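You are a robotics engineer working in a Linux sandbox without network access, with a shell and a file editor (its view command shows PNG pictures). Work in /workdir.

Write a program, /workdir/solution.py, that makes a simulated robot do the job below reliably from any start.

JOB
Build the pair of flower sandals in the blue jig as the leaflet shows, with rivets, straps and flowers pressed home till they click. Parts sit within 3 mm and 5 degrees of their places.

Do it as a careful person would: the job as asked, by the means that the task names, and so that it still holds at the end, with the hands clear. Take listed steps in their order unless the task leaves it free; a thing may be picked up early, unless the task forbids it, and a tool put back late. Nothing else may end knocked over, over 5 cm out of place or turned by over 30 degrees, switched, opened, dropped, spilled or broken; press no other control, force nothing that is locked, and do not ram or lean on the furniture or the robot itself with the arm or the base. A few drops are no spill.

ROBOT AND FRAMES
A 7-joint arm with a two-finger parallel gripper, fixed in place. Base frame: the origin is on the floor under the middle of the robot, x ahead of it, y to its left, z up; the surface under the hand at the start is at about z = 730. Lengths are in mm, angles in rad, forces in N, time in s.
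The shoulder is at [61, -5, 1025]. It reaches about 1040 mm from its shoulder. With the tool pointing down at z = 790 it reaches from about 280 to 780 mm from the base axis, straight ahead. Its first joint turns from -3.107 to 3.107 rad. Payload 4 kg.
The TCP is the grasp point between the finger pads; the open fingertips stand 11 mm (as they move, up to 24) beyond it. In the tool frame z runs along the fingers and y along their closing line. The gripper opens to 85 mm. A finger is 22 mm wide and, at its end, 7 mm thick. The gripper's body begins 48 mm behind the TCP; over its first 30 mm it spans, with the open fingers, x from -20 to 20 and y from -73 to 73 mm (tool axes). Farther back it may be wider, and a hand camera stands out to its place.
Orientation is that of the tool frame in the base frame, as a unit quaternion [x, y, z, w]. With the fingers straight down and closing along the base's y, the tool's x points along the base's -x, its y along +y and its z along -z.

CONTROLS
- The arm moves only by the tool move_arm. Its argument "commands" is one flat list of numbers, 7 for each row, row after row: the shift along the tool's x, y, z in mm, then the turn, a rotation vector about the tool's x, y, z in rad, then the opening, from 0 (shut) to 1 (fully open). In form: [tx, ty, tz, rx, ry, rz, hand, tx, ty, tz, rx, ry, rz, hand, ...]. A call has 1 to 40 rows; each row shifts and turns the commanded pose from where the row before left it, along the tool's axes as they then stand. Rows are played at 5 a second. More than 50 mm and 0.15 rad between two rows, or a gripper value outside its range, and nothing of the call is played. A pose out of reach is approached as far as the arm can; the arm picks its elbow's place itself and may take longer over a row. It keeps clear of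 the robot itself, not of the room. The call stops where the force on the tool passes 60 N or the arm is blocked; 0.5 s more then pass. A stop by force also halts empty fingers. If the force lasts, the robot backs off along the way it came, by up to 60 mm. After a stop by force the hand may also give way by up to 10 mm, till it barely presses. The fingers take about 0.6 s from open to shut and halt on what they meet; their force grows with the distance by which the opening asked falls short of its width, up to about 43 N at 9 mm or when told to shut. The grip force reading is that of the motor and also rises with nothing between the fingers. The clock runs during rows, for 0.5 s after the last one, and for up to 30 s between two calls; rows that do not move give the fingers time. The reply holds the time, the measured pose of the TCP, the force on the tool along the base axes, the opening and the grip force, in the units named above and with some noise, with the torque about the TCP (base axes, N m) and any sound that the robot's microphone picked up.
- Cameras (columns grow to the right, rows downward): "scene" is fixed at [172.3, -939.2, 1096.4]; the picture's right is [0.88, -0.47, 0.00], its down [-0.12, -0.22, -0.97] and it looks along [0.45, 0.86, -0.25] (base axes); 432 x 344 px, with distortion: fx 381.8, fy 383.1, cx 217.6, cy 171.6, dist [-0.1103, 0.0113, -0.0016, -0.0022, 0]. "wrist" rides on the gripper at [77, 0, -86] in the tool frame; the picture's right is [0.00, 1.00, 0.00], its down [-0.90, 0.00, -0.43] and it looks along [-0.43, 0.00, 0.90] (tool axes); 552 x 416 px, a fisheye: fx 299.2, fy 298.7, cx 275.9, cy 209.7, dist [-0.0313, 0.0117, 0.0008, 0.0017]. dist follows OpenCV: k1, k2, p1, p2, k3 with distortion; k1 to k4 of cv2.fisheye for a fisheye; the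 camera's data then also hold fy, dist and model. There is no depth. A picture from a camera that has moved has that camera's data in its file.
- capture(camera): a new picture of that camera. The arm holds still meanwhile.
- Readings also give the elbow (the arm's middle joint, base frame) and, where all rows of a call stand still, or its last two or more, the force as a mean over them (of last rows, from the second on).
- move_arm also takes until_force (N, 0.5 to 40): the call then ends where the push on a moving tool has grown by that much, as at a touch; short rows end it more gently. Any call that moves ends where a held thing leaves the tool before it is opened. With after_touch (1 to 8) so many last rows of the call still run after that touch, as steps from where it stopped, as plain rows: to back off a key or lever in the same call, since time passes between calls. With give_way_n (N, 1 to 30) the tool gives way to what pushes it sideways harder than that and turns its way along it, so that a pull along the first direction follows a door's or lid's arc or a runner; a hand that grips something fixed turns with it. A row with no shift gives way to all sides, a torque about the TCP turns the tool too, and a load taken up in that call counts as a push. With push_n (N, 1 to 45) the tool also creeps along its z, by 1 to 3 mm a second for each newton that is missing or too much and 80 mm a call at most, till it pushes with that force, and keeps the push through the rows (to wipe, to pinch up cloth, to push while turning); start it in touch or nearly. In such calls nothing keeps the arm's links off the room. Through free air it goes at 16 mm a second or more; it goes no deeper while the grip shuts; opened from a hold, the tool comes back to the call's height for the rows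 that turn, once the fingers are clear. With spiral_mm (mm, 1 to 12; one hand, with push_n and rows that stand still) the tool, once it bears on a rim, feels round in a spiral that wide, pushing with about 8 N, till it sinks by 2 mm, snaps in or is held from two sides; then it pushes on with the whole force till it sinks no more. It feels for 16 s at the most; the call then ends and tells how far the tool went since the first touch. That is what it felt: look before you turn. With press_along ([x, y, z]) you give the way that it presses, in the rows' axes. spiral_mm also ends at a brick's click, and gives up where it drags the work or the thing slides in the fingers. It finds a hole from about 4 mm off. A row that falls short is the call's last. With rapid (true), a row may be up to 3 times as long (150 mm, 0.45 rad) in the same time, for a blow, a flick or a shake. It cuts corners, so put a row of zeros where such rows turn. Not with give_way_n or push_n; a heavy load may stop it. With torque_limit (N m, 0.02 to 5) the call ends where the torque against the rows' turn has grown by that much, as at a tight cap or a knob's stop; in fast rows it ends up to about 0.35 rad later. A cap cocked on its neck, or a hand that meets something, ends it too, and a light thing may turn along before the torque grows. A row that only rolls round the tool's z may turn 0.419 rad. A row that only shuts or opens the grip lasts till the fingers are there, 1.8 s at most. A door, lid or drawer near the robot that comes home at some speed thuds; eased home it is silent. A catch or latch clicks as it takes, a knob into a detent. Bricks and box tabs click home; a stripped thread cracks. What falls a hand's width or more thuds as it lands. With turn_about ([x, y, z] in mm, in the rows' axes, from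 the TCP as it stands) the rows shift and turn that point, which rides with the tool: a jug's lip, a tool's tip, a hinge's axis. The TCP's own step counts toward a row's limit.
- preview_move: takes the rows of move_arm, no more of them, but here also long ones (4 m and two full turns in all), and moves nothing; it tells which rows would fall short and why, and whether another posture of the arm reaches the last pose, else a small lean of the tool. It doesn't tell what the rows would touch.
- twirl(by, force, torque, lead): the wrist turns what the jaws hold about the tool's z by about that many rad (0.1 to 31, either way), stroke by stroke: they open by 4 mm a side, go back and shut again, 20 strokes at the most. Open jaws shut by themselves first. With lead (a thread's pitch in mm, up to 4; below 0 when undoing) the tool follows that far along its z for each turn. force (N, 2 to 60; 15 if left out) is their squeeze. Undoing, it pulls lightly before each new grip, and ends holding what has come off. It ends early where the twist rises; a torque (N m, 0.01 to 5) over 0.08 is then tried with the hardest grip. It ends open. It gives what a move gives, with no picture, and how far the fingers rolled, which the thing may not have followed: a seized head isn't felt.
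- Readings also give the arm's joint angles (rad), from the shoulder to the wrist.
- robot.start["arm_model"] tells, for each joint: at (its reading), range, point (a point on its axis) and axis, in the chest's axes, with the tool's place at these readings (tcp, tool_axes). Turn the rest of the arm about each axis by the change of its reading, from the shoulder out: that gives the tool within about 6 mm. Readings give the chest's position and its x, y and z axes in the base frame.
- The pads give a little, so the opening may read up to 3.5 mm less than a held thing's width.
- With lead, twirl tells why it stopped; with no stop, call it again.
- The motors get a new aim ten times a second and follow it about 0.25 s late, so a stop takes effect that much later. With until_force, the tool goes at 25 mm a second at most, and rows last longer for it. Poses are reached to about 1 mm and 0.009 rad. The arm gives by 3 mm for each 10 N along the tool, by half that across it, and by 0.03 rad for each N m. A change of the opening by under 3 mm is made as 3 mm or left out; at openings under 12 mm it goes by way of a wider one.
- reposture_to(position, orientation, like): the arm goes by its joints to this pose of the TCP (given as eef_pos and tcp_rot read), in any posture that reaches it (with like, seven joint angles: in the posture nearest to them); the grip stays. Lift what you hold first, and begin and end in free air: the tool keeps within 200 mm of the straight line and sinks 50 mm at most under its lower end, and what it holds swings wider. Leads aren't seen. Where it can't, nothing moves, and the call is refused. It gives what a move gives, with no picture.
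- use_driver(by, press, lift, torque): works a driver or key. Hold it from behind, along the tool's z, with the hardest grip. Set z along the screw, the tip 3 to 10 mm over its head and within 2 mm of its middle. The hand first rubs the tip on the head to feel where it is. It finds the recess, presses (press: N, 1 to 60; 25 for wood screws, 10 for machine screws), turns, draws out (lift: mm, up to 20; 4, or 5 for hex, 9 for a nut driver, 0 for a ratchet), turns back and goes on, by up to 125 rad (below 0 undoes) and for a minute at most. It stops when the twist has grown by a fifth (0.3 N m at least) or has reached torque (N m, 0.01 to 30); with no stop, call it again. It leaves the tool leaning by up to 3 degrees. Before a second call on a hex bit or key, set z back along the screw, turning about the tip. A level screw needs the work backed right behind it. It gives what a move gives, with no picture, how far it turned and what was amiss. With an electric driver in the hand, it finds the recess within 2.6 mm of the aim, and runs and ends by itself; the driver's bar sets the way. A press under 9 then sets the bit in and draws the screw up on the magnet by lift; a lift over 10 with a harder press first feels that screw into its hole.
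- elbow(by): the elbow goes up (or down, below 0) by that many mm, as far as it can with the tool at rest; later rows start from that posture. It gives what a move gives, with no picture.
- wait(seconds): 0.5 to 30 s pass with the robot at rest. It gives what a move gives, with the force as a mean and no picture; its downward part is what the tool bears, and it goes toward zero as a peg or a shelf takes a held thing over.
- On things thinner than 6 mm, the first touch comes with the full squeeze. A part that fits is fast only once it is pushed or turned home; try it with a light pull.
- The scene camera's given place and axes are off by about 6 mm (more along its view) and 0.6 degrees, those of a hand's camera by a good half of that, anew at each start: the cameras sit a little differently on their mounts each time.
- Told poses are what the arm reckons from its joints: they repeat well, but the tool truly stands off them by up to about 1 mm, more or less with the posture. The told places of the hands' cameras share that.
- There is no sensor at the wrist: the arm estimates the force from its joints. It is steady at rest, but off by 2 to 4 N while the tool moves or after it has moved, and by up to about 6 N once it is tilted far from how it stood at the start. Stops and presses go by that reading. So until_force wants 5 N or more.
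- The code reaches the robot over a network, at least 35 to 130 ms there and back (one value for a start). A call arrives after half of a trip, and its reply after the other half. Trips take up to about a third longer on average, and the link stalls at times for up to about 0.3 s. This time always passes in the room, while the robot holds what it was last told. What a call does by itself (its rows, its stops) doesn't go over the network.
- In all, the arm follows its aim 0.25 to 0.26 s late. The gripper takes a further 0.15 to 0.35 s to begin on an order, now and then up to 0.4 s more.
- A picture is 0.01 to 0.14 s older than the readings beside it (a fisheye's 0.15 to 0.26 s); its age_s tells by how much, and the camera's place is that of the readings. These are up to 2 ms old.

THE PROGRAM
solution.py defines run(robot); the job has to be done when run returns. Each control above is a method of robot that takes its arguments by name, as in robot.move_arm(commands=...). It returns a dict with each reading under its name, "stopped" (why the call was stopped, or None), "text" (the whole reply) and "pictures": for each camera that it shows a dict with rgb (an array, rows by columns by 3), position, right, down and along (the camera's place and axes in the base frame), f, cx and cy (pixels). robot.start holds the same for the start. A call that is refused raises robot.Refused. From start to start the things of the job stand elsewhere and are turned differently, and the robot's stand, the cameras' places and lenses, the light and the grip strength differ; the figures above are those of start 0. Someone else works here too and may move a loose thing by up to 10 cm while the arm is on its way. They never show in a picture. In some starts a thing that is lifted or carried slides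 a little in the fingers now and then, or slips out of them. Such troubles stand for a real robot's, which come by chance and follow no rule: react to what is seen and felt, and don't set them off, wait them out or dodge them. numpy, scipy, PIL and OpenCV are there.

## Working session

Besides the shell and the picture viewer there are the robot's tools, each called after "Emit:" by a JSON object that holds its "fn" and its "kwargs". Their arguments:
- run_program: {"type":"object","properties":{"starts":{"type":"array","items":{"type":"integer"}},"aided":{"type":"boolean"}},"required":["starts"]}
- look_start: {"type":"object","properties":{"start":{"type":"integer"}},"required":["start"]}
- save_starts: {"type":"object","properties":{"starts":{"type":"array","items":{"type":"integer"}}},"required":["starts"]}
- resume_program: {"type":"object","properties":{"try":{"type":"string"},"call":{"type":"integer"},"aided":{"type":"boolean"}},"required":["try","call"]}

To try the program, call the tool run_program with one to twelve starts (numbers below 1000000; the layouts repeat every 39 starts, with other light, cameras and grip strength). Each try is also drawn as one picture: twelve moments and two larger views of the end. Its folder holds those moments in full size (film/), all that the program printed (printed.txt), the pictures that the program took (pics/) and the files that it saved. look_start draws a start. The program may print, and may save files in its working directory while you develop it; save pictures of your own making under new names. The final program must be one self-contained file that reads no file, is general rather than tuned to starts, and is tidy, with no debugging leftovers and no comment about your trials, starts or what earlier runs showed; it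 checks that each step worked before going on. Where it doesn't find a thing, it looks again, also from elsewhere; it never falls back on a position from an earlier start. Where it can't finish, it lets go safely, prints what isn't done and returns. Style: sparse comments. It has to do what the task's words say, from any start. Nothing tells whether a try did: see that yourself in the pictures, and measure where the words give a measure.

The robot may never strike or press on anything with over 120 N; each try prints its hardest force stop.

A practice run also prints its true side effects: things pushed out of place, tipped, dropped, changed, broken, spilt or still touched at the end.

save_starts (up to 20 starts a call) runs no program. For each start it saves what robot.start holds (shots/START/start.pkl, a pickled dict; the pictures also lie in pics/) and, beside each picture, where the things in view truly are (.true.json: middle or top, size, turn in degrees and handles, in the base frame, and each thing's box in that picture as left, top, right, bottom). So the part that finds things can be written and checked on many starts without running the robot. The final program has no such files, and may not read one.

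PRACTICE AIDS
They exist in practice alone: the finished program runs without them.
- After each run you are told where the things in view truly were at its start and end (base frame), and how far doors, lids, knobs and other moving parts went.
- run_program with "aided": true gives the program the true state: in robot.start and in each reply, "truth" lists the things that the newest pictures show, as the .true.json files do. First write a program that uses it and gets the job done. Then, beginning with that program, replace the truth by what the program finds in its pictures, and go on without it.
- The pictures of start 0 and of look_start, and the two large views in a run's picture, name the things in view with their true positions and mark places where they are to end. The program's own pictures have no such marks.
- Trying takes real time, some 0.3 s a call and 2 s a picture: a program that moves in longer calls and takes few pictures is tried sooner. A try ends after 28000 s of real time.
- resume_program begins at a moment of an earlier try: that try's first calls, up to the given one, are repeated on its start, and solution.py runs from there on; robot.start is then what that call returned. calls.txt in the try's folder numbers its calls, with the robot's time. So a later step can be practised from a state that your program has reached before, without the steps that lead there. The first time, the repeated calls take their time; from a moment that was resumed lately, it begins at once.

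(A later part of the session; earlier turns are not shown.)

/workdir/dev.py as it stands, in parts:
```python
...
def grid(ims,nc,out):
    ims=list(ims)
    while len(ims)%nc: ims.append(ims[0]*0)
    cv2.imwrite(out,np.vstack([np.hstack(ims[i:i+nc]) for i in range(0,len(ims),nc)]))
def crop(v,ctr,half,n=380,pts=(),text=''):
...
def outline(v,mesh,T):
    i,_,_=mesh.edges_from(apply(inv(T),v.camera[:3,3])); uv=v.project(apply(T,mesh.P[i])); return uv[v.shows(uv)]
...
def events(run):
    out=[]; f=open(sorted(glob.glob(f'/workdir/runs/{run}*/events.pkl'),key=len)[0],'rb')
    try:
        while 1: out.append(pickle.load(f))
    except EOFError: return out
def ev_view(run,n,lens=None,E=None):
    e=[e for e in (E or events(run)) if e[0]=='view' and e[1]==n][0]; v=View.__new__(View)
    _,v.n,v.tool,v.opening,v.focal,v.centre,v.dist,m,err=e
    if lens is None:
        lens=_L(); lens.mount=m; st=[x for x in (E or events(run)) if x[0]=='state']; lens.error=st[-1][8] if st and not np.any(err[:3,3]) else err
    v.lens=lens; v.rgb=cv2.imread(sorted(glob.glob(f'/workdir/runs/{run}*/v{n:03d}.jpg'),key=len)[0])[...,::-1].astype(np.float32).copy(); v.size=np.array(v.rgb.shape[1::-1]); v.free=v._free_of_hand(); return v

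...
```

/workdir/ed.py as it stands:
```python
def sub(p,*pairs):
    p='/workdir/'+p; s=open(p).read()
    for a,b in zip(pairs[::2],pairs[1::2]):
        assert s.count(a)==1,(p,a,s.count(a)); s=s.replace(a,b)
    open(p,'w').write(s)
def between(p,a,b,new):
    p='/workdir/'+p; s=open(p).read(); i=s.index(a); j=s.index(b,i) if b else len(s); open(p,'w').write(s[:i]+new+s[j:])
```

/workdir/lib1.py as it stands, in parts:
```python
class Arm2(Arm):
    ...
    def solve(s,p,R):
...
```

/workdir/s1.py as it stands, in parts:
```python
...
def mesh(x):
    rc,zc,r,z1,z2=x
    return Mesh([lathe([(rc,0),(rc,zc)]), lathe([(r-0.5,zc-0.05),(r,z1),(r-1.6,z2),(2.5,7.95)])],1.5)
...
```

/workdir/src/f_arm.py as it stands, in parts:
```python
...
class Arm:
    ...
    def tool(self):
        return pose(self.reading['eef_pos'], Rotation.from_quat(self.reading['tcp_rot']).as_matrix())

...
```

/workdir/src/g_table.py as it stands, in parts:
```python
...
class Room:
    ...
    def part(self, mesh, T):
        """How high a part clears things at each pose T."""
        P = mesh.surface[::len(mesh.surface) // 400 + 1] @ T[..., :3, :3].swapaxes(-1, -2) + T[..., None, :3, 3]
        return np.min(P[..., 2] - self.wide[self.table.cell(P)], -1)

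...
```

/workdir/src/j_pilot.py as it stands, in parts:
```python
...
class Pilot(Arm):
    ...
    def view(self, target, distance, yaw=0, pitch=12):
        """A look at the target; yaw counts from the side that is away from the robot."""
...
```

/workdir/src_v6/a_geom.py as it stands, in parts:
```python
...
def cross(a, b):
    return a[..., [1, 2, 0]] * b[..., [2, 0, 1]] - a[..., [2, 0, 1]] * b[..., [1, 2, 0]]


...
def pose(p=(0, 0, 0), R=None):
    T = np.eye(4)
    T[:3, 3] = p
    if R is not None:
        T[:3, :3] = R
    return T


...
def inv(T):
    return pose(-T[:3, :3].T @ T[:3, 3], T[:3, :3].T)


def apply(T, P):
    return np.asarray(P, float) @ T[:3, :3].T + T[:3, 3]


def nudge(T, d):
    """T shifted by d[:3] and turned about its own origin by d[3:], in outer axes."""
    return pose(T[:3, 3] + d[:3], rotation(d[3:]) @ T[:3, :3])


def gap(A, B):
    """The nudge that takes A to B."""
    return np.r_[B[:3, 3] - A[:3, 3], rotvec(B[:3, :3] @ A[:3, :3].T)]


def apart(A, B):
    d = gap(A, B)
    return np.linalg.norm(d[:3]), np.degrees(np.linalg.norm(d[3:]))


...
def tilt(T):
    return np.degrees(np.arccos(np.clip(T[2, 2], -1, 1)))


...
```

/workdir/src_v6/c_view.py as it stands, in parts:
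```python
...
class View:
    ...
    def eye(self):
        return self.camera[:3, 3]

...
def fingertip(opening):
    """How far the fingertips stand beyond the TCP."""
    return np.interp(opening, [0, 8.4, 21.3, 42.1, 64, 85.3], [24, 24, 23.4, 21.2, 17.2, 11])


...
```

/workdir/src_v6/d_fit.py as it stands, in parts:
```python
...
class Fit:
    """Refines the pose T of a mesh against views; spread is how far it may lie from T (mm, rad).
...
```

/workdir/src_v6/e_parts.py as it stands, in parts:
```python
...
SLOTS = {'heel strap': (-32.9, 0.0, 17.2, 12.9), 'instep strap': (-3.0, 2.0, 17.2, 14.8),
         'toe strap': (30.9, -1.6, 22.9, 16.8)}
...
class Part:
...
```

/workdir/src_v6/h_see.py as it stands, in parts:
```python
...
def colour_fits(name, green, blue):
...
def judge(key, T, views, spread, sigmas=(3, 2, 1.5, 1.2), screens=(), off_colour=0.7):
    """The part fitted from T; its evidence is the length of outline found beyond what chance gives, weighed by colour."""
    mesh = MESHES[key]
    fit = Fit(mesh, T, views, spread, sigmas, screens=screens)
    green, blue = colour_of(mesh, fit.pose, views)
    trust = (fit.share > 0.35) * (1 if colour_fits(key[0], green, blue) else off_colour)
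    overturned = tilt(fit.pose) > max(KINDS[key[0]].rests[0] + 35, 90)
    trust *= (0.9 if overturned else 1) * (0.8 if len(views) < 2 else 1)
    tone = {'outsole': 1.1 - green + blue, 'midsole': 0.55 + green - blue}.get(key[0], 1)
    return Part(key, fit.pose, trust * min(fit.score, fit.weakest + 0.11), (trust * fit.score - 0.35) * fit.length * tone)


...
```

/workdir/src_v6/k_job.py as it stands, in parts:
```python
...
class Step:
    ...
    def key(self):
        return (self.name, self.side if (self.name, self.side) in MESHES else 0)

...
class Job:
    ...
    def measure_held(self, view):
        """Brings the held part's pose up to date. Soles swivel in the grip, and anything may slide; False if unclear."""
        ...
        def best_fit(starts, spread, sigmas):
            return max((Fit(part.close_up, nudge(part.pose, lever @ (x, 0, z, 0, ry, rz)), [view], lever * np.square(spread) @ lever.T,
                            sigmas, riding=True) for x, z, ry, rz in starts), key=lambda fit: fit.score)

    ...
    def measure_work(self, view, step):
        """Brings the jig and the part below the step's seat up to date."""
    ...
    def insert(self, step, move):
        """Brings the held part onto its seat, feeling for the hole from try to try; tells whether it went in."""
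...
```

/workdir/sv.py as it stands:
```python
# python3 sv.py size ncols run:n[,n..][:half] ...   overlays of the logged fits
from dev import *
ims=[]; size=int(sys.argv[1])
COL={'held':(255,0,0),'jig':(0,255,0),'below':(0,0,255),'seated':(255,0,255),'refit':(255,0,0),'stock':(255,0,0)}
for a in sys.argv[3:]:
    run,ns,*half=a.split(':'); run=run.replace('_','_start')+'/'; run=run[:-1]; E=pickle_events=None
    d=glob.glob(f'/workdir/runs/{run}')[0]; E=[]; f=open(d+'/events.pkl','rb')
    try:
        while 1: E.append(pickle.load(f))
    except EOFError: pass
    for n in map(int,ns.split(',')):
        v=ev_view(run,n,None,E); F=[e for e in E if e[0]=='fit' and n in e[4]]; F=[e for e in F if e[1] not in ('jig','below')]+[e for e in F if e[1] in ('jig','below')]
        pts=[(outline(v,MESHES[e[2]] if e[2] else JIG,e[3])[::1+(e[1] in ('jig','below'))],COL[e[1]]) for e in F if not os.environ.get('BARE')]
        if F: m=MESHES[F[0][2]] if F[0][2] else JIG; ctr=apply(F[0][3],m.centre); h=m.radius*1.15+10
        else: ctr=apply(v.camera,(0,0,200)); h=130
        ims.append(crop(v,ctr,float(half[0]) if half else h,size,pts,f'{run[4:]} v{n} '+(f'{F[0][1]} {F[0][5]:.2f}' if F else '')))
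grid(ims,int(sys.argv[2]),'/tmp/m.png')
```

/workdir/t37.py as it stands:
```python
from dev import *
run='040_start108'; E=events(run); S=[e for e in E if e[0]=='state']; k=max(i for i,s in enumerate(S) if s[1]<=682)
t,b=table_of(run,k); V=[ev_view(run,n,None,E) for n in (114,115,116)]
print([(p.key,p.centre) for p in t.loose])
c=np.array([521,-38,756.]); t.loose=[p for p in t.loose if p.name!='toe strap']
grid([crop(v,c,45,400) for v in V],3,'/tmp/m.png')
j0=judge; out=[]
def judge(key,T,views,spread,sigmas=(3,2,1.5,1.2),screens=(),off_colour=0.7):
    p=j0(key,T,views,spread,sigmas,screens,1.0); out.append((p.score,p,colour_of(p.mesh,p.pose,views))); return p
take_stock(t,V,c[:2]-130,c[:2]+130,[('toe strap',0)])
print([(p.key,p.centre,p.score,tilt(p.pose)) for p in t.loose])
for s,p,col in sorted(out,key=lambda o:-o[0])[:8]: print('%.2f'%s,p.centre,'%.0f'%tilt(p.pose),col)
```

View /tmp/m.png

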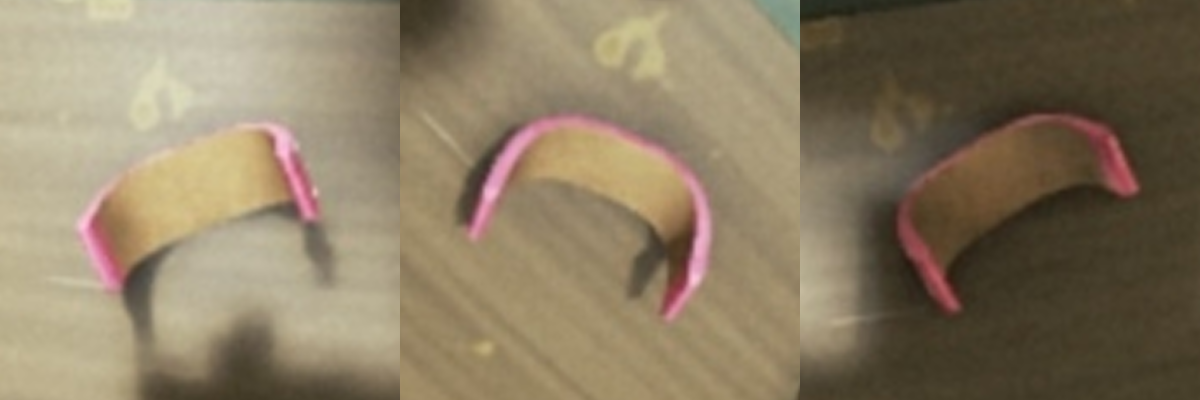

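```bash
cd /workdir && sed -i 's/^take_stock(t,V/import dev; dev.judge=judge\ntake_stock(t,V/' t37.py && python3 t37.py; cat src/d_fit.py
```

```text
[(('toe strap', 0), array([586.75, -39.35, 746.86])), (('flower', 0), array([472.31, 127.98, 743.19])), (('flower', 0), array([ 579.88, -150.98,  743.83]))]
[(('flower', 0), array([472.31, 127.98, 743.19]), 0.8, np.float64(3.461832091207473)), (('flower', 0), array([ 579.88, -150.98,  743.83]), 0.8, np.float64(2.1913674788842847)), (('toe strap', 0), array([521.08, -38.03, 756.52]), np.float64(0.5931778074619773), np.float64(149.9686509205169))]
0.59 [521.08 -38.03 756.52] 150 [0.76 0.5 ]
0.58 [521.   -37.9  756.34] 150 [0.76 0.49]
0.58 [520.95 -37.87 756.26] 150 [0.76 0.49]
0.58 [520.94 -37.86 756.27] 150 [0.76 0.49]
0.58 [520.97 -37.89 756.31] 150 [0.76 0.49]
0.58 [520.97 -37.86 756.29] 150 [0.76 0.49]
0.58 [520.97 -37.86 756.31] 150 [0.76 0.49]
0.58 [520.97 -37.86 756.3 ] 150 [0.76 0.49]
# ---------------------------------------------------------------- fitting edges

class Sight:
    """The edge points of a posed mesh that one view shows."""

    def __init__(self, view, mesh, T, screens=()):
        eye = apply(inv(T), view.eye)
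        index, f1, f2 = mesh.edges_from(eye)
        P = apply(T, mesh.P[index])
        level = view.level(P)
        keep = view.shows(view.project(P), level)
        for other, U in screens:
            keep &= ~other.hides(apply(inv(U), view.eye), apply(inv(U), P))
        self.share = mesh.weight[index][keep].sum() / max(mesh.weight[index].sum(), 1e-6)
        self.view, self.mesh, self.index, self.level = view, mesh, index[keep], level[keep, None]
        self.lit = mesh.brighter_side(index, f1, f2, T[2, :3])[keep, None]
        self.tinted = np.where((f1 * f2 < 0)[keep, None], np.sign(f1)[keep, None], self.lit)
        ray = unit(eye - mesh.P[self.index])
        self.weight = mesh.weight[self.index] * np.linalg.norm(cross(ray, mesh.tangent[self.index]), axis=1)

    def _lay(self, T):
        """Places, pixels, pixel normals (away from the first face) and their gradients."""
        P = apply(T, self.mesh.P[self.index])
        uv = self.view.project(P[None] + 0.1 * np.vstack([np.zeros(3), np.eye(3)])[:, None])
        J = (uv[1:] - uv[0]) / 0.1
        t = unit(np.einsum('knc,nk->nc', J, self.mesh.tangent[self.index] @ T[:3, :3].T))
        n = np.c_[-t[:, 1], t[:, 0]]
        return P, uv[0], n, np.einsum('knc,nc->nk', J, n)

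    def _profile(self, uv, n, reach):
        """Edge strength (0 to 1) and raw slope across each point, every half pixel."""
        steps = np.arange(-2 * reach - 2, 2 * reach + 3) / 2
        spots = uv[:, None] + steps[None, :, None] * n[:, None]
        side = 0.8 * np.c_[n[:, 1], -n[:, 0]][:, None]
        colour = (self.view.sample(spots + side) + self.view.sample(spots - side)) / 2
        change = colour[:, 4:] - colour[:, :-4]
        slope = np.linalg.norm(change, axis=2)
        level = np.linalg.norm(colour[:, 4:] + colour[:, :-4], axis=2) / 2
        contrast = slope / (0.1 * np.minimum(level, 220) + 7)
        white = np.maximum(colour[:, 4:, 2], colour[:, :-4, 2]) > 190
        wrong_way = ((change[..., 0] + change[..., 2]) * self.lit > 0) & ~white
        strength = contrast ** 2 / (1 + contrast ** 2) * np.where(wrong_way, 0.3, 1)
        if self.mesh.tint is not None:
            hue = np.log(colour + 15) @ self.mesh.tint
            fade = np.maximum((hue[:, :-4] - hue[:, 4:]) * self.tinted / 0.1, 0)
            strength = np.maximum(strength, fade ** 2 / (1 + fade ** 2))
        return strength * self.view.shows(spots[:, 2:-2], self.level), slope, steps[2:-2]

    def measure(self, T, sigma):
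        P, uv, n, grad = self._lay(T)
        strength, slope, steps = self._profile(uv, n, int(np.ceil(2.5 * sigma + 1)))
        a, b, c = slope[:, :-2], slope[:, 1:-1], slope[:, 2:]
        offset = steps[1:-1] + 0.25 * np.clip((a - c) / np.minimum(a - 2 * b + c, -1e-6), -1, 1)
        merit = strength[:, 1:-1] * ((b >= a) & (b > c)) * np.exp(-0.5 * (offset / sigma) ** 2)
        best = merit.argmax(1)
        rows = np.arange(len(best))
        return P, grad, offset[rows, best], merit[rows, best]


class Fit:
    """Refines the pose T of a mesh against views; spread is how far it may lie from T (mm, rad).

    A riding pose is in the tool's frame. The score is the share of the expected outline that is there;
    weakest is that share among the edges of the direction for which it is least."""
    DIRECTIONS = np.array([bearing(a) for a in range(0, 180, 15)])

    def __init__(self, mesh, T, views, spread, sigmas=(4, 3, 2, 1.5, 1.2, 1), prior=None, screens=(), riding=False):
        prior = T if prior is None else prior
        stiff = np.diag(1 / np.asarray(spread, float) ** 2) if np.ndim(spread) == 1 else np.linalg.inv(spread)
        frames = [v.tool if riding else np.eye(4) for v in views]
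        sights, self.info = [], np.zeros((6, 6))
        for k, sigma in enumerate(sigmas):
            if k % 2 == 0:
                sights = [(Sight(v, mesh, F @ T, screens), F) for v, F in zip(views, frames)]
                sights = [(s, F) for s, F in sights if len(s.index) > 3]
            for _ in range(2):
                self.info, pull = np.zeros((6, 6)), stiff @ gap(T, prior)
                for sight, F in sights:
                    P, grad, offset, merit = sight.measure(F @ T, sigma)
                    grad, P = grad @ F[:3, :3], apply(inv(F), P)
                    J = np.c_[grad, cross(P - T[:3, 3], grad)]
                    w = merit * sight.weight / sigma ** 2
                    self.info += J.T @ (J * w[:, None])
                    pull += J.T @ (w * offset)
                T = nudge(T, np.linalg.solve(self.info + stiff, pull))
        there, total = np.zeros(13), np.full(13, 1e-6)
        for sight, F in sights:
            _, grad, _, merit = sight.measure(F @ T, 1.2)
            weights = sight.weight[:, None] * np.c_[np.ones(len(grad)), (unit(grad) @ self.DIRECTIONS.T) ** 4]
            there, total = there + merit @ weights, total + weights.sum(0)
        self.pose = T
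        self.score, self.weakest = there[0] / total[0], np.min(there / total)
        self.share = max([s.share for s, _ in sights], default=0)
        self.length = total[0] * mesh.spacing / max(sum(s.share for s, _ in sights), 0.3)


# ---------------------------------------------------------------- searching

class Template:
    """The edges that a mesh resting as given shows from above, with the direction in which they brighten."""

    def __init__(self, mesh, rest, symmetry=360, count=70):
        self.mesh, self.rest = mesh, rest
        index, f1, f2 = mesh.edges_from(apply(inv(self.rest), (0, 0, 400)))
        lit = mesh.brighter_side(index, f1, f2, rest[2, :3])
        tangent = mesh.tangent[index] @ rest[:3, :3].T
        weight = mesh.weight[index] * np.hypot(tangent[:, 0], tangent[:, 1]) * np.abs(lit)
        total = np.cumsum(weight)
        count = min(count, int(total[-1]))
        pick = np.searchsorted(total, (np.arange(count) + 0.5) * total[-1] / count)
        self.points = apply(self.rest, mesh.P[index[pick]])
        self.angles = np.arctan2(tangent[pick, 1], tangent[pick, 0]) + lit[pick] * np.pi / 2
        self.yaws = np.linspace(0, symmetry, int(np.ceil(np.radians(symmetry) * mesh.radius / 5)), endpoint=False)


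class Relief:
    """Edge strength by direction on level planes, averaged over views: the planes that things reach stay sharp."""
    BINS, STEP = 16, 4.0

    def __init__(self, views, low, high, cell=2.0):
        self.views, self.low, self.cell = views, np.asarray(low, float), cell
        x, y = (np.arange(a, b, cell) for a, b in zip(low, high))
        self.xy = np.stack(np.meshgrid(x, y, indexing='ij'), -1)
        self.layers = {}

    def layer(self, z):
        k = int(round(z / self.STEP))
        if k not in self.layers:
            P = np.dstack([self.xy, np.full(self.xy.shape[:2], k * self.STEP)])
            total, weights = np.zeros((self.BINS, *P.shape[:2]), np.float32), np.zeros(P.shape[:2], np.float32)
            for view in self.views:
                uv, ray = view.project(P), view.eye - P
                far = np.linalg.norm(ray, axis=2)
                weight = ndimage.minimum_filter(view.shows(uv), 3) * (np.maximum(ray[..., 2], 0) / far) ** 4 * (200 / far) ** 2
                if weight.any():
                    box = ndimage.find_objects((weight > 0).astype(np.uint8))[0]
                    sharp = view.focal[0] / np.min(far) * self.cell
                    total[(slice(None), *box)] += self._responses(view, uv[box], sharp) * weight[box].astype(np.float32)
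                    weights += weight
            self.layers[k] = (total / (weights + 0.02) * 255).astype(np.uint8)
        return self.layers[k]

    def _responses(self, view, uv, pixels):
        red = cv2.GaussianBlur(np.ascontiguousarray(view.rgb[..., 0]), (0, 0), 0.25 * pixels)
        level = np.log(cv2.remap(red, uv.astype(np.float32), None, cv2.INTER_LINEAR) + 25)
        gx, gy = cv2.Sobel(level, -1, 0, 1) / 4, cv2.Sobel(level, -1, 1, 0) / 4
        square = gx * gx + gy * gy + 1e-9
        strength, size = square / (square + 0.15 ** 2), np.sqrt(square)
        out = []
        for angle in np.arange(self.BINS) * 2 * np.pi / self.BINS:
            along = np.maximum((gx * float(np.cos(angle)) + gy * float(np.sin(angle))) / size, 0) ** 2
            response = strength * along * along
            out.append(cv2.addWeighted(cv2.dilate(response, np.ones((3, 3))), 0.6, response, 0.4, 0))
        return np.array(out)

    def _scan(self, template, floor, box, yaws):
        """The best match of the template at each cell of the box, and the yaw that gives it."""
        start, stop = np.array([(b.start, b.stop) for b in box]).T
        best, turned = 0, np.zeros(stop - start, np.float32)
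        for yaw in yaws:
            P = apply(turn(EZ, yaw), template.points)
            bins = np.round((template.angles + np.radians(yaw)) * self.BINS / (2 * np.pi)).astype(int) % self.BINS
            steps = np.round(P[:, :2] / self.cell).astype(int)
            total = np.zeros(stop - start, np.uint16)
            for (i, j), (k, m), z, b in zip((start + steps).tolist(), (stop + steps).tolist(), P[:, 2], bins):
                source = self.layer(floor + z)[b, max(i, 0):max(k, 0), max(j, 0):max(m, 0)]
                i, j = max(-i, 0), max(-j, 0)
                total[i:i + source.shape[0], j:j + source.shape[1]] += source
            turned[total > best] = yaw
            best = np.maximum(best, total)
        return best / (255 * len(template.points)), turned

    def matches(self, template, floor, allowed, least, most, yaws=None):
        """The best separate matches among the allowed cells, as (strength, pose)."""
        if not allowed.any():
            return []
        box = ndimage.find_objects(allowed.astype(np.uint8))[0]
        strength, turned = self._scan(template, floor, box, template.yaws if yaws is None else yaws)
        strength *= allowed[box]
        size = int(0.6 * template.mesh.radius / self.cell) * 2 + 1
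        peaks = np.argwhere((strength >= ndimage.maximum_filter(strength, size)) & (strength > least))
        peaks = sorted(map(tuple, peaks), key=lambda p: -strength[p])[:most]
        return [(strength[p], shift(*self.xy[box][p], floor) @ turn(EZ, turned[p]) @ template.rest) for p in peaks]
```

```bash
cd /workdir && cat > /tmp/e.py <<'EOF'
import sys; sys.path.insert(0,'/workdir')
from ed import *
sub('src/h_see.py','''    trust = (fit.share > 0.35) * (1 if colour_fits(key[0], green, blue) else off_colour)
''','''    looks = [key[0]] + ['lining'] * (key[0] in SLOTS and tilt(fit.pose) > 105)
    trust = (fit.share > 0.35) * (1 if any(colour_fits(name, green, blue) for name in looks) else off_colour)
''')
EOF
python3 /tmp/e.py; sed -i "s/\['lining'\] \* (key\[0\] in SLOTS and tilt(fit.pose) > 105)/['lining'] * bool(key[0] in SLOTS and tilt(fit.pose) > 105)/" src/h_see.py; awk '/== STEP/{step=$5" "$6" "$7} /held v/{n=0; for(i=1;i<=NF;i++) if ($i ~ /^0\.[0-9][0-9]$/) n++; if (n>=8) print FILENAME, step, $0}' runs/02[6-9]_*/log.txt runs/03*/log.txt runs/040*/log.txt | sed 's/runs.//; s/.log.txt//; s/  */ /g' | grep strap | awk '{m=0; for(i=10;i<=17;i++) if ($i>m) m=$i; if (m>$10+0.09 || $10<0.42) print}' | cut -c1-200; sed -n '/c61[0-9] /,/c670 /p' runs/040_start99/log.txt | cut -c1-200 | head -40
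```

```text
026_start19 left toe strap 716 c580 held v95 True 0.56 0.70 0.70 0.57 0.47 0.57 0.70 0.57 [3.9 0. 2.3] [ 0. 9. -0.4] TRUE [-0.1 -0.8 -0.5] yaw -0 tilt 1/9
026_start19 right toe strap 783 c630 held v102 True 0.59 0.69 0.69 0.60 0.43 0.60 0.69 0.60 [ 3. -0.3 3. ] [-0.4 8.6 0. ] 
026_start45 right toe strap 746 c624 held v104 True 0.64 0.65 0.76 0.65 0.74 0.65 0.76 0.64 [3.9 0.8 3.2] [-0. 10.2 -0.6] TRUE [ 0.5 -1.3 -0. ] yaw -0 tilt 1/10
026_start53 left instep strap 770 c604 held v110 True 0.48 0.64 0.55 0.63 0.54 0.51 0.45 0.63 [-2.5 0.6 2.6] [-0.1 -4. -0.6] TRUE [-0.1 1.9 0.1] yaw -0 tilt 8/4
026_start53 left toe strap 902 c703 held v124 True 0.39 0.51 0.51 0.78 0.40 0.78 0.76 0.40 [ 3.3 0.2 -2. ] [1.2 8.3 1.3] TRUE [-0.4 -0.8 -3. ] yaw -0 tilt 7/9
026_start53 right toe strap 970 c754 held v131 True 0.61 0.73 0.73 0.62 0.35 0.62 0.73 0.58 [2.5 0.1 2.3] [ 0.4 8.3 -0.9] 
030_start20 left toe strap 837 c653 held v115 True 0.57 0.70 0.70 0.58 0.44 0.58 0.70 0.58 [ 4. -0.2 3.5] [-0.4 11.7 -0.7] 
030_start21 right instep strap 640 c516 held v88 True 0.49 0.51 0.51 0.50 0.59 0.38 0.38 0.51 [7.3 0.5 4.4] [-0.7 11.1 0.2] 
030_start21 right toe strap 819 c648 held v110 True 0.59 0.73 0.73 0.60 0.73 0.59 0.73 0.59 [3.9 0.8 2.8] [ 0.1 9.4 -1.1] 
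030_start23 right instep strap 640 c492 held v81 True 0.40 0.49 0.51 0.44 0.54 0.44 0.54 0.47 [6.8 0.6 0.3] [ 1.1 18.9 2.9] 
030_start23 right toe strap 1092 c804 held v149 True 0.65 0.66 0.77 0.66 0.55 0.66 0.77 0.66 [ 4.4 -0.2 3.6] [-0.2 10.3 -0.9] 
030_start24 left toe strap 797 c616 held v105 True 0.63 0.72 0.73 0.64 0.46 0.65 0.72 0.65 [ 2.9 -0.4 4.7] [-0.2 9.9 -0.2] 
030_start25 left instep strap 581 c467 held v81 True 0.49 0.50 0.64 0.49 0.64 0.49 0.56 0.49 [5.6 0.4 5.6] [ 0.7 11.1 -1.4] 
030_start26 left instep strap 663 c530 held v97 True 0.40 0.40 0.35 0.37 0.35 0.37 0.40 0.34 [-0.3 -0.5 -0.1] [ 0. -0.3 0.3] 
031_start20 right instep strap 766 c579 held v104 True 0.50 0.55 0.66 0.55 0.69 0.55 0.28 0.55 [ 6.7 0.3 -2.1] [-0.2 5.4 0.5] 
031_start23 right toe strap 903 c674 held v117 True 0.40 0.49 0.50 0.39 0.51 0.30 0.52 0.50 [ 1.8 -0.1 3.1] [-0.6 7.8 2.1] 
031_start43 right instep strap 752 c575 held v100 True 0.46 0.50 0.64 0.49 0.64 0.49 0.62 0.49 [ 5.5 -0.2 3.9] [-0.2 9.8 1.9] 
031_start57 left toe strap 876 c699 held v125 True 0.56 0.70 0.70 0.56 0.70 0.57 0.70 0.57 [4.4 0.8 2.5] [-0.3 10. -1.6] 
032_start42 right instep strap 692 c522 held v88 True 0.46 0.56 0.56 0.50 0.58 0.50 0.54 0.50 [8.2 0.5 4.8] [ 0.2 13.2 -1.3] 
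032_start42 right toe strap 884 c660 held v110 True 0.31 0.34 0.42 0.29 0.41 0.30 0.36 0.29 [-2.1 -1.3 4.3] [ 0.9 -7.5 0.7] 
032_start42 right toe strap 933 c711 held v115 True 0.44 0.50 0.45 0.44 0.41 0.47 0.54 0.46 [ 2.5 -0.2 1.5] [0.1 8.6 0.2] 
032_start47 left instep strap 643 c530 held v89 True 0.30 0.38 0.50 0.35 0.50 0.36 0.39 0.42 [-1.1 -0.7 4.2] [-0. -2.3 0.4] 
032_start48 left instep strap 589 c489 held v79 True 0.51 0.51 0.64 0.51 0.66 0.51 0.51 0.51 [8.2 0.2 2.4] [ 0. 11. 1.] 
032_start48 left instep strap 637 c523 held v87 True 0.53 0.55 0.66 0.54 0.66 0.54 0.54 0.54 [5.7 0.1 4.5] [-0. 9.6 0.4] 
032_start49 right toe strap 839 c639 held v105 True 0.63 0.65 0.74 0.65 0.50 0.64 0.74 0.64 [4. 0.9 2.6] [-1.3 9.5 -0.4] 
032_start62 left toe strap 783 c590 held v102 True 0.35 0.46 0.65 0.36 0.48 0.34 0.41 0.38 [0.3 0.8 5.5] [0.2 0.1 0.5] 
032_start92 right toe strap 1109 c852 held v144 True 0.63 0.62 0.72 0.62 0.48 0.64 0.73 0.59 [ 4. -0.3 3.3] [ 0. 10.7 -0.9] 
040_start102 left instep strap 717 c543 held v93 True 0.45 0.46 0.56 0.45 0.58 0.44 0.50 0.44 [ 7.5 -0.3 4.7] [ 0.4 11.8 1.8] 
040_start102 left instep strap 789 c594 held v104 True 0.36 0.49 0.49 0.42 0.47 0.41 0.39 0.47 [-1. 0.2 3.7] [-0.4 -1. 0.7] 
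040_start90 right toe strap 799 c634 held v99 True 0.63 0.74 0.74 0.66 0.40 0.55 0.74 0.60 [3.7 1. 1.7] [-1. 8.8 -0.9] 
040_start91 left toe strap 718 c556 held v90 True 0.58 0.72 0.42 0.72 0.40 0.72 0.72 0.40 [2.6 0.4 2.1] [-0.8 9.6 2.2] 
040_start97 left heel strap 492 c375 held v66 True 0.33 0.58 0.58 0.57 0.56 0.56 0.58 0.36 [1.9 1.3 1.5] [0. 4.6 0.3] 
040_start99 left instep strap 605 c474 held v80 True 0.41 0.42 0.36 0.42 0.34 0.40 0.38 0.38 [-1.3 -1.4 -0.2] [-0.2 -1.5 -0.3] 
040_start99 right toe strap 793 c611 held v99 True 0.57 0.72 0.72 0.58 0.70 0.58 0.72 0.57 [ 4.6 -0.1 3.5] [ 0. 11.3 0.4] 
040_start99 right toe strap 817 c628 held v102 True 0.26 0.39 0.39 0.32 0.41 0.32 0.34 0.45 [-12.9 -0.9 7. ] [ 1.9 -17.9 -0.5] 
 793 c611   held v99 True 0.57 0.72 0.72 0.58 0.70 0.58 0.72 0.57 [ 4.6 -0.1  3.5] [ 0.  11.3  0.4] 
 796 c613   lower f8 left 8.0 STOP F[ 1.5 -2.   0.2] xy[-0.8 -0.9] w49.3
 798 c615  pick ('toe strap', 0) final [ 564.2 -179.1  766.7] yaw -90 pitch -0 w49 g8 -> [649.1 -37.5 797. ] yaw -0 pitch 0
 808 c621   refit v101 ('toe strap', 0) 0.63 [ 565.7 -183.1  739. ] y-90.1 t0.0 moved [ 1.5 -4.  -0. ] [ 0.   0.  -0.1] 
 810 c623   lower f6 left -0.1  F[-0.1 -1.5 -0.1] xy[-0.5  0.6] w64.5
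 812 c624   grip 49.3 of 49.1 f23 off [ 0.   0.5 -0.1] [ 0.1 -0.3  0.1]
 817 c628   held v102 True 0.26 0.39 0.39 0.32 0.41 0.32 0.34 0.45 [-12.9  -0.9   7. ] [  1.9 -17.9  -0.5] 
 817 c628   work v102 0.52/0.47 [ 0.4 -0.3 -0.2] [0.1 0.1 0.2] 0.42/0.52 [ 0.1 -0.3  0. ] [0.  0.  0.1]
 821 c631   settle [-0.2  0.2  0.1] [-0.   0.2  0.2]
 823 c632   lower f6 left 6.8 STOP F[-0.7 -1.   1. ] xy[-0.6  0.5] w48.8
 826 c636   work v103 0.60/0.51 [0.4 0.1 0.2] [ 0.1 -0.1  0.1] 0.54/0.65 [-0.  -0.   0.1] [-0.   0.1 -0.2]
 826 c636   seated False 0.31/0.91 [1.  2.9 0.2 0.4] 
 831 c639   settle [-0.1  0.1  0.1] [-0.2 -0.3 -0.2]
 833 c640   lower f6 left -0.8  F[ 0.4  0.5 -0.5] xy[-0.3  0. ] w0.0
 834 c641   press 47 met False snaps 0
 837 c644   work v104 0.56/0.57 [-0.4 -0.1 -0.1] [ 0.2 -0.  -0.2] 0.54/0.70 [ 0.1 -0.1  0. ] [0.  0.1 0.2]
 837 c644   seated False 0.28/0.89 [1.1 2.9 0.2 0.2] 
 837 c644  TROUBLE the part did not go home [649. -37. 791.]
 848 c655   refit v107 ('toe strap', 0) NOT SEEN 
 848 c655 stock v105 ('toe strap', 0) gone [] new ["('toe strap', 0) [637. -37. 787.] t86 0.51"] missing []
 848 c655   refit v107 ('toe strap', 0) 0.55 [655.9 -37.4 784.6] y-1.9 t86.0 moved [-0.2  0.6 -0.6] [ 3.9 -0.5  0.2] 
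 848 c655  pick ('toe strap', 0) stage [631.9 -36.5 801.1] yaw -2 pitch 46 w49 g8 -> [ 582.6 -191.   764.1] yaw -120 pitch -40
 871 c661   refit v109 ('toe strap', 0) 0.55 [655.9 -37.  785.5] y-1.6 t86.0 moved [0.  0.4 0.9] [ 0.  -0.   0.8] 
 873 c663   lower f8 left -1.6  F[-0.8  0.5  1.7] xy[ 0.2 -0.1] w65.1
 875 c664   grip 49.3 of 49.1 f23 off [ 0.1 -0.2 -0.4] [ 0.4 -0.2 -0.2]
 882 c668   held v110 True 0.65 0.66 0.43 0.66 0.43 0.62 0.63 0.66 [-0.2 -0.7 -0.4] [0.9 0.6 1.4] 
 884 c670   lower f8 left 8.1 STOP F[-0.6 -1.6  0.4] xy[ 0.  -0.2] w49.3
```

```bash
cd /workdir && python3 sv.py 400 3 040_99:101,102,103:45 && cp /tmp/m.png /tmp/m1.png && BARE=1 python3 sv.py 400 3 040_99:101,102,103:45 && python3 -c "
import cv2,numpy as np
cv2.imwrite('/tmp/m.png',np.vstack([cv2.imread('/tmp/m1.png'),cv2.imread('/tmp/m.png')]))"
```

```text
(no output)
```

View /tmp/m.png

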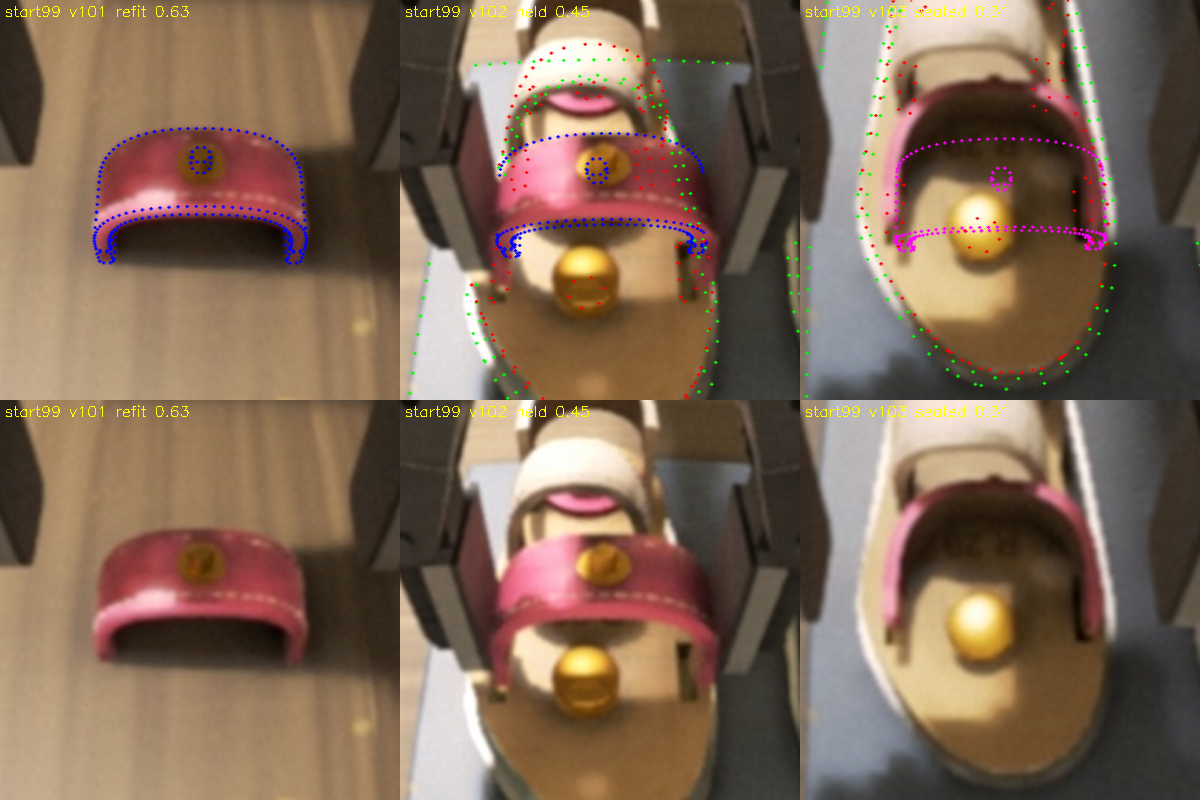

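```bash
cd /workdir && cat > t38.py <<'EOF'
from dev import *
cases=[('040_start99',102),('032_start42',110),('032_start47',89),('032_start62',102),('040_start102',104),('040_start99',80),('030_start26',97),('031_start23',117),('030_start23',81),('032_start42',115)]
ims=[]
for run,n in cases:
    E=events(run); v=ev_view(run,n,None,E); e=[e for e in E if e[0]=='fit' and e[1]=='prior' and e[5]==n][0]; part=Part(e[2],e[3])
    P = apply(part.pose, part.mesh.surface)
    pinched = P[np.argsort(np.maximum(np.abs(P[:, 0]) - 11, P[:, 2] - fingertip(v.opening)))[:200]].mean(0)
    lever = np.eye(6); lever[:3, 3:] = np.cross(part.pose[:3, 3] - pinched, np.eye(3))
    spread=[3,1.5,3,0.05,0.15,0.08]; out=[]
    for x,z,ry in itertools.product((-4,0,4),(-3,0,3,6,9),(-0.2,0,0.2)):
        f=Fit(part.close_up,nudge(part.pose,lever@(x,0,z,0,ry,0)),[v],lever*np.square(spread)@lever.T,(6,4,3,2,1.5,1.2,1,1),riding=True); out.append((f.score,(x,z,ry),f))
    out.sort(key=lambda o:-o[0]); print(run,n,part.key,'pinched',pinched)
    for s,st,f in out[:3]: print('  %.2f'%s,st,np.linalg.solve(lever,gap(part.pose,f.pose))*[1,1,1,57,57,57])
    T=v.tool@out[0][2].pose; ims.append(crop(v,apply(T,part.mesh.centre),42,300,[(outline(v,part.mesh,T),(255,0,0))],f'{run} {n}'))
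grid(ims,5,'/tmp/m.png')
EOF
python3 t38.py
```

```text
040_start99 102 ('toe strap', 0) pinched [-0.02 -0.86 -1.24]
  0.45 (-4, 9, 0.2) [-0.16 -1.71  3.62 -1.29 -0.46  0.13]
  0.45 (-4, 6, 0) [-0.19 -1.6   3.63 -0.89 -0.71  0.24]
  0.45 (0, 3, 0.2) [ 0.58 -1.65  2.91 -1.1   1.05  0.01]
032_start42 110 ('toe strap', 0) pinched [-0.04  0.81 -1.34]
  0.48 (0, 3, 0) [-0.3  -0.92  5.77  1.   -0.38  0.62]
  0.48 (-4, 9, 0.2) [-1.16 -1.21  6.68 -0.91 -0.14 -1.23]
  0.45 (4, -3, -0.2) [ -0.59  -0.48   6.02  -0.82 -13.63  -1.04]
032_start47 89 ('instep strap', 0) pinched [-0.01 -0.   -3.35]
  0.51 (-4, 9, 0.2) [-0.39 -0.72  4.67 -0.14 -2.84  0.99]
  0.51 (-4, 6, 0) [-0.37 -0.73  4.62 -0.14 -3.01  1.02]
  0.51 (0, 3, 0) [-0.07 -0.73  4.42 -0.12 -2.68  0.77]
032_start62 102 ('toe strap', 0) pinched [ 0.03 -1.74 -1.43]
  0.65 (0, 6, 0.2) [0.24 0.89 5.49 0.19 0.2  0.53]
  0.65 (0, 3, 0) [0.29 0.9  5.44 0.19 0.14 0.49]
  0.62 (-4, 9, 0) [-0.67  0.88  6.54  1.01  0.07  1.02]
040_start102 104 ('instep strap', 0) pinched [ 0.02 -0.36 -3.64]
  0.50 (0, 9, 0.2) [-1.77 -0.1  10.28 -0.73  3.23 -0.37]
  0.49 (0, 9, 0) [-1.63 -0.09 10.1  -0.75  3.1  -0.45]
  0.49 (0, 0, 0) [-0.4  -0.05  3.66 -0.5  -1.09  0.77]
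040_start99 80 ('instep strap', 0) pinched [ 0.03  0.52 -3.49]
  0.42 (0, -3, 0) [-0.18 -1.46 -0.66 -0.08 -2.38 -0.48]
  0.42 (-4, 0, 0) [-0.56 -1.59 -0.22 -0.3  -2.04  0.01]
  0.42 (0, 0, 0) [-0.32 -1.51 -0.48 -0.18 -2.21 -0.3 ]
030_start26 97 ('instep strap', 0) pinched [-0.01  0.89 -2.93]
  0.41 (4, -3, 0) [ 0.32 -0.53 -0.56 -0.09 -0.63  0.33]
  0.41 (0, 3, 0.2) [ 1.42 -0.31 -0.14  0.72  5.48 -0.62]
  0.41 (0, -3, 0) [ 0.15 -0.54 -0.39 -0.06 -0.65  0.36]
031_start23 117 ('toe strap', 0) pinched [ 0.04  0.43 -1.73]
  0.58 (4, 0, 0.2) [ 0.43  0.02  2.42  0.37 -0.54 -0.13]
  0.57 (-4, 6, 0) [ 0.29  0.03  2.58  0.31 -0.55 -0.1 ]
  0.57 (0, 3, 0.2) [ 0.37  0.02  2.5   0.29 -0.54 -0.13]
030_start23 81 ('instep strap', 0) pinched [-1.63  1.26  9.15]
  0.58 (4, 6, -0.2) [  4.82  -0.59   6.81  -1.08 -17.65  -3.06]
  0.57 (0, 3, 0.2) [-2.14  1.25  1.43  1.81 18.48  2.51]
  0.57 (4, 9, -0.2) [  4.66  -0.69   7.26  -1.29 -16.98  -2.03]
032_start42 115 ('toe strap', 0) pinched [ 0.07 -0.79  2.8 ]
  0.53 (-4, 0, 0.2) [-1.82 -0.13  0.81  0.18  8.69  0.26]
  0.53 (0, -3, 0.2) [-1.72 -0.13  0.7   0.17  8.7   0.31]
  0.53 (-4, 3, 0.2) [-1.99 -0.07  1.02  0.23  8.45  0.09]
```

View /tmp/m.png

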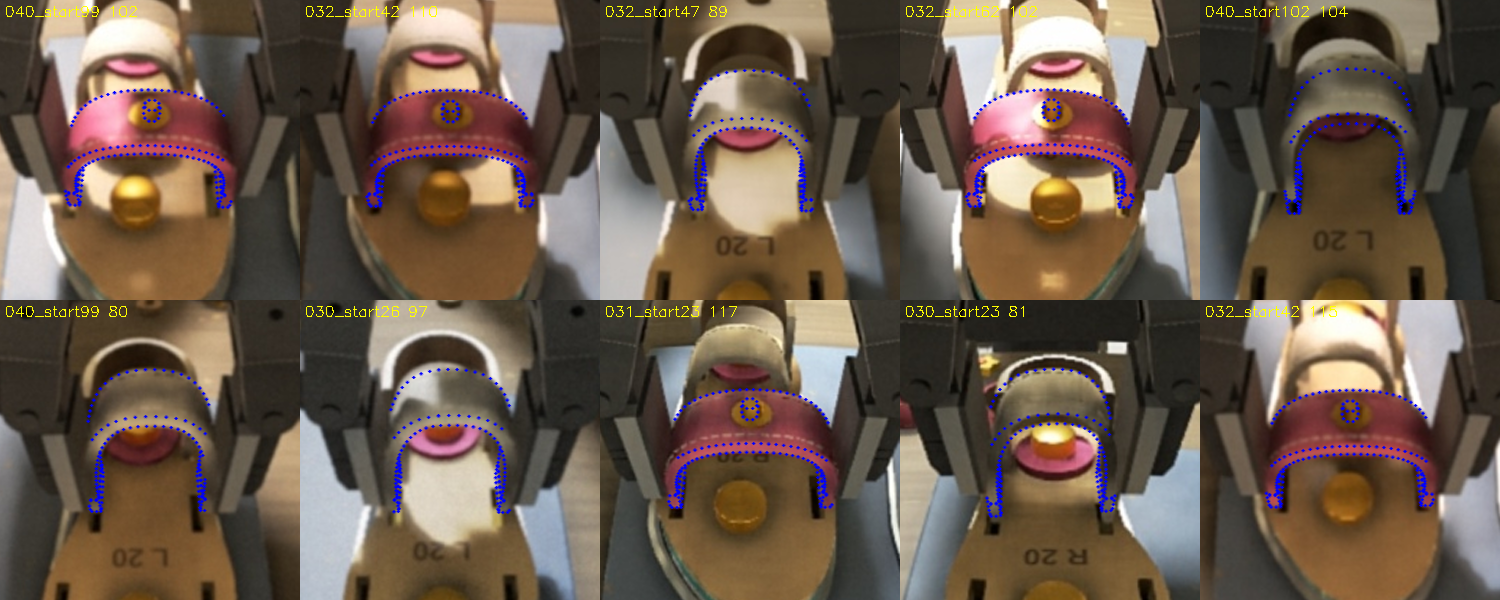

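```bash
cd /workdir && cat > /tmp/e.py <<'EOF'
import sys; sys.path.insert(0,'/workdir')
from ed import *
between('src/k_job.py','        if part.mesh.radius > 20 and fit.score < 0.72:','    def measure_work(','''        if part.mesh.radius > 20 and fit.score < 0.72:
            x, _, z = -view.tool[2, :3]
            slides, swivels = [(d * x, d * z, 0, 0) for d in (2.5, 5.5)], [(0, 0, a, 0) for a in (0.17, -0.17)]
            moved = max(best_fit(slides, [0.7 + 2 * abs(x), 1.2, 2, 0.02, 0.03, 0.04], coarse[1:]),
                        best_fit(swivels, [1.5, 1.2, 1.5, 0.03, 0.2, 0.06], coarse), key=lambda fit: fit.score)
            both = best_fit(slides + swivels + [(5, 0, 0, 0), (-5, 0, 0, 0), (0, -4, 0, 0)], [4, 1, 4, 0.03, 0.2, 0.06], coarse)
            fit = max((fit, 0), (moved, 0.07), (both, 0.14), key=lambda pair: pair[0].score - pair[1])[0]
        if fit.score > 0.38:
            part.pose = fit.pose
        return fit.score > (0.45 if part.key[1] else 0.33 * (part.name in SLOTS))

''')
EOF
python3 /tmp/e.py; cat > t39.py <<'EOF'
from dev import *
import dev, types
rows=[]; F0=dev.Fit
for d in sys.argv[1:]:
    run=os.path.basename(d); E=events(run); P=[e for e in E if e[0]=='fit' and e[1]=='prior']; H={e[4][0]:e for e in E if e[0]=='fit' and e[1]=='held'}
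    for e in P:
        if e[2][0] not in SLOTS: continue
        v=ev_view(run,e[5],None,E); part=Part(e[2],e[3]); job=types.SimpleNamespace(arm=types.SimpleNamespace(held=part,free_width=v.opening))
        L=[]
        def F(*a,**k): L.append(F0(*a,**k)); return L[-1]
        dev.Fit=F; ok=Job.measure_held(job,v); dev.Fit=F0
        old=inv(v.tool)@H[e[5]][3]; mm,deg=apart(old,part.pose)
        s=[f.score for f in L]
        if mm>1.2 or deg>3 or not ok: print(run,e[5],e[2][0],ok,'%.2f'%s[0],['%.2f'%max(x) for x in (s[1:3],s[3:5],s[5:]) if x],'old',(gap(e[3],old)*[1,1,1,57,57,57])[[0,1,2,4]].round(1),'new',(gap(e[3],part.pose)*[1,1,1,57,57,57])[[0,1,2,4]].round(1),'pitch %.0f'%np.degrees(np.arcsin(v.tool[2,0])),flush=True)
EOF
(python3 t39.py runs/030_* runs/031_* runs/026_* > /tmp/o1 2>&1 &) ; python3 t39.py runs/032_* runs/040_* > /tmp/o2 2>&1; sleep 20; cat /tmp/o1 /tmp/o2 | cut -c1-170
```

```text
030_start21 88 instep strap True 0.49 ['0.50', '0.50', '0.59'] old [ 7.3  0.5  4.4 11.1] new [ 0.3  0.7 -0.2 -0.4] pitch 50
030_start23 149 toe strap True 0.65 ['0.65', '0.66', '0.77'] old [ 4.4 -0.2  3.6 10.3] new [ 0.7 -0.1  0.2  0.7] pitch 50
030_start24 90 instep strap True 0.53 ['0.54', '0.54', '0.63'] old [ 8.  -0.5  6.  12. ] new [0.6 0.1 0.1 0.4] pitch 50
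030_start25 81 instep strap True 0.49 ['0.49', '0.56', '0.63'] old [ 5.6  0.4  5.6 11.1] new [ 0.1  0.3 -0.   0.4] pitch 50
031_start23 117 toe strap True 0.38 ['0.57', '0.51', '0.52'] old [ 1.8 -0.1  3.1  7.8] new [ 0.1 -0.1  2.5 -0.5] pitch -0
031_start26 179 instep strap True 0.48 ['0.50', '0.57', '0.57'] old [0.4 1.6 0.1 0.8] new [3.1 1.5 2.4 5.9] pitch 50
026_start15 112 toe strap True 0.61 ['0.62', '0.69', '0.69'] old [-0.2  1.1 -0.1 -1.4] new [ 3.8  1.5  5.3 10.6] pitch 50
026_start17 82 instep strap True 0.47 ['0.47', '0.54', '0.55'] old [ 0.4  0.2 -0.1  0.5] new [3.3 0.7 2.6 6.1] pitch 50
026_start53 110 instep strap True 0.48 ['0.53', '0.62', '0.64'] old [-2.5  0.6  2.6 -4. ] new [-2.7  0.7  0.3 -5.9] pitch 60
026_start53 124 toe strap True 0.39 ['0.50', '0.76', '0.78'] old [ 3.3  0.2 -2.   8.3] new [ 3.5  1.  -0.2 10.6] pitch 50
032_start42 88 instep strap True 0.46 ['0.50', '0.55', '0.59'] old [ 8.2  0.5  4.8 13.2] new [3.8 1.4 2.5 6.7] pitch 50
032_start42 110 toe strap True 0.30 ['0.50', '0.35', '0.50'] old [-2.1 -1.3  4.3 -7.5] new [-0.3 -1.5  5.5 -0.2] pitch 1
032_start42 115 toe strap True 0.44 ['0.45', '0.45', '0.45'] old [ 2.5 -0.2  1.5  8.6] new [ 0.  -0.2  0.   0. ] pitch 10
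032_start48 79 instep strap True 0.52 ['0.52', '0.52', '0.66'] old [ 8.2  0.2  2.4 10.9] new [0.2 1.4 0.  0.3] pitch 50
032_start48 87 instep strap True 0.53 ['0.55', '0.55', '0.66'] old [5.7 0.1 4.5 9.5] new [ 0.4  0.5 -0.1  0.1] pitch 50
032_start48 94 instep strap True 0.55 ['0.55', '0.56', '0.63'] old [ 5.3 -0.2  5.7 10. ] new [ 0.1  0.2 -0.  -0.3] pitch 50
040_start102 89 heel strap True 0.56 ['0.60', '0.64', '0.64'] old [1.6 1.  0.8 2.1] new [0.3 1.  2.1 4.4] pitch -10
040_start102 93 instep strap True 0.47 ['0.47', '0.48', '0.59'] old [ 7.5 -0.3  4.7 11.7] new [ 0.4  0.  -0.   0.1] pitch 50
040_start99 91 toe strap True 0.58 ['0.65', '0.66', '0.66'] old [ 0.5 -0.6 -0.2  1.1] new [ 1.1 -0.5 -2.1 -0.1] pitch 40
040_start99 102 toe strap True 0.24 ['0.44', '0.33', '0.44'] old [-12.9  -0.9   7.  -17.8] new [-0.6 -1.3  3.7 -0.7] pitch 0
```

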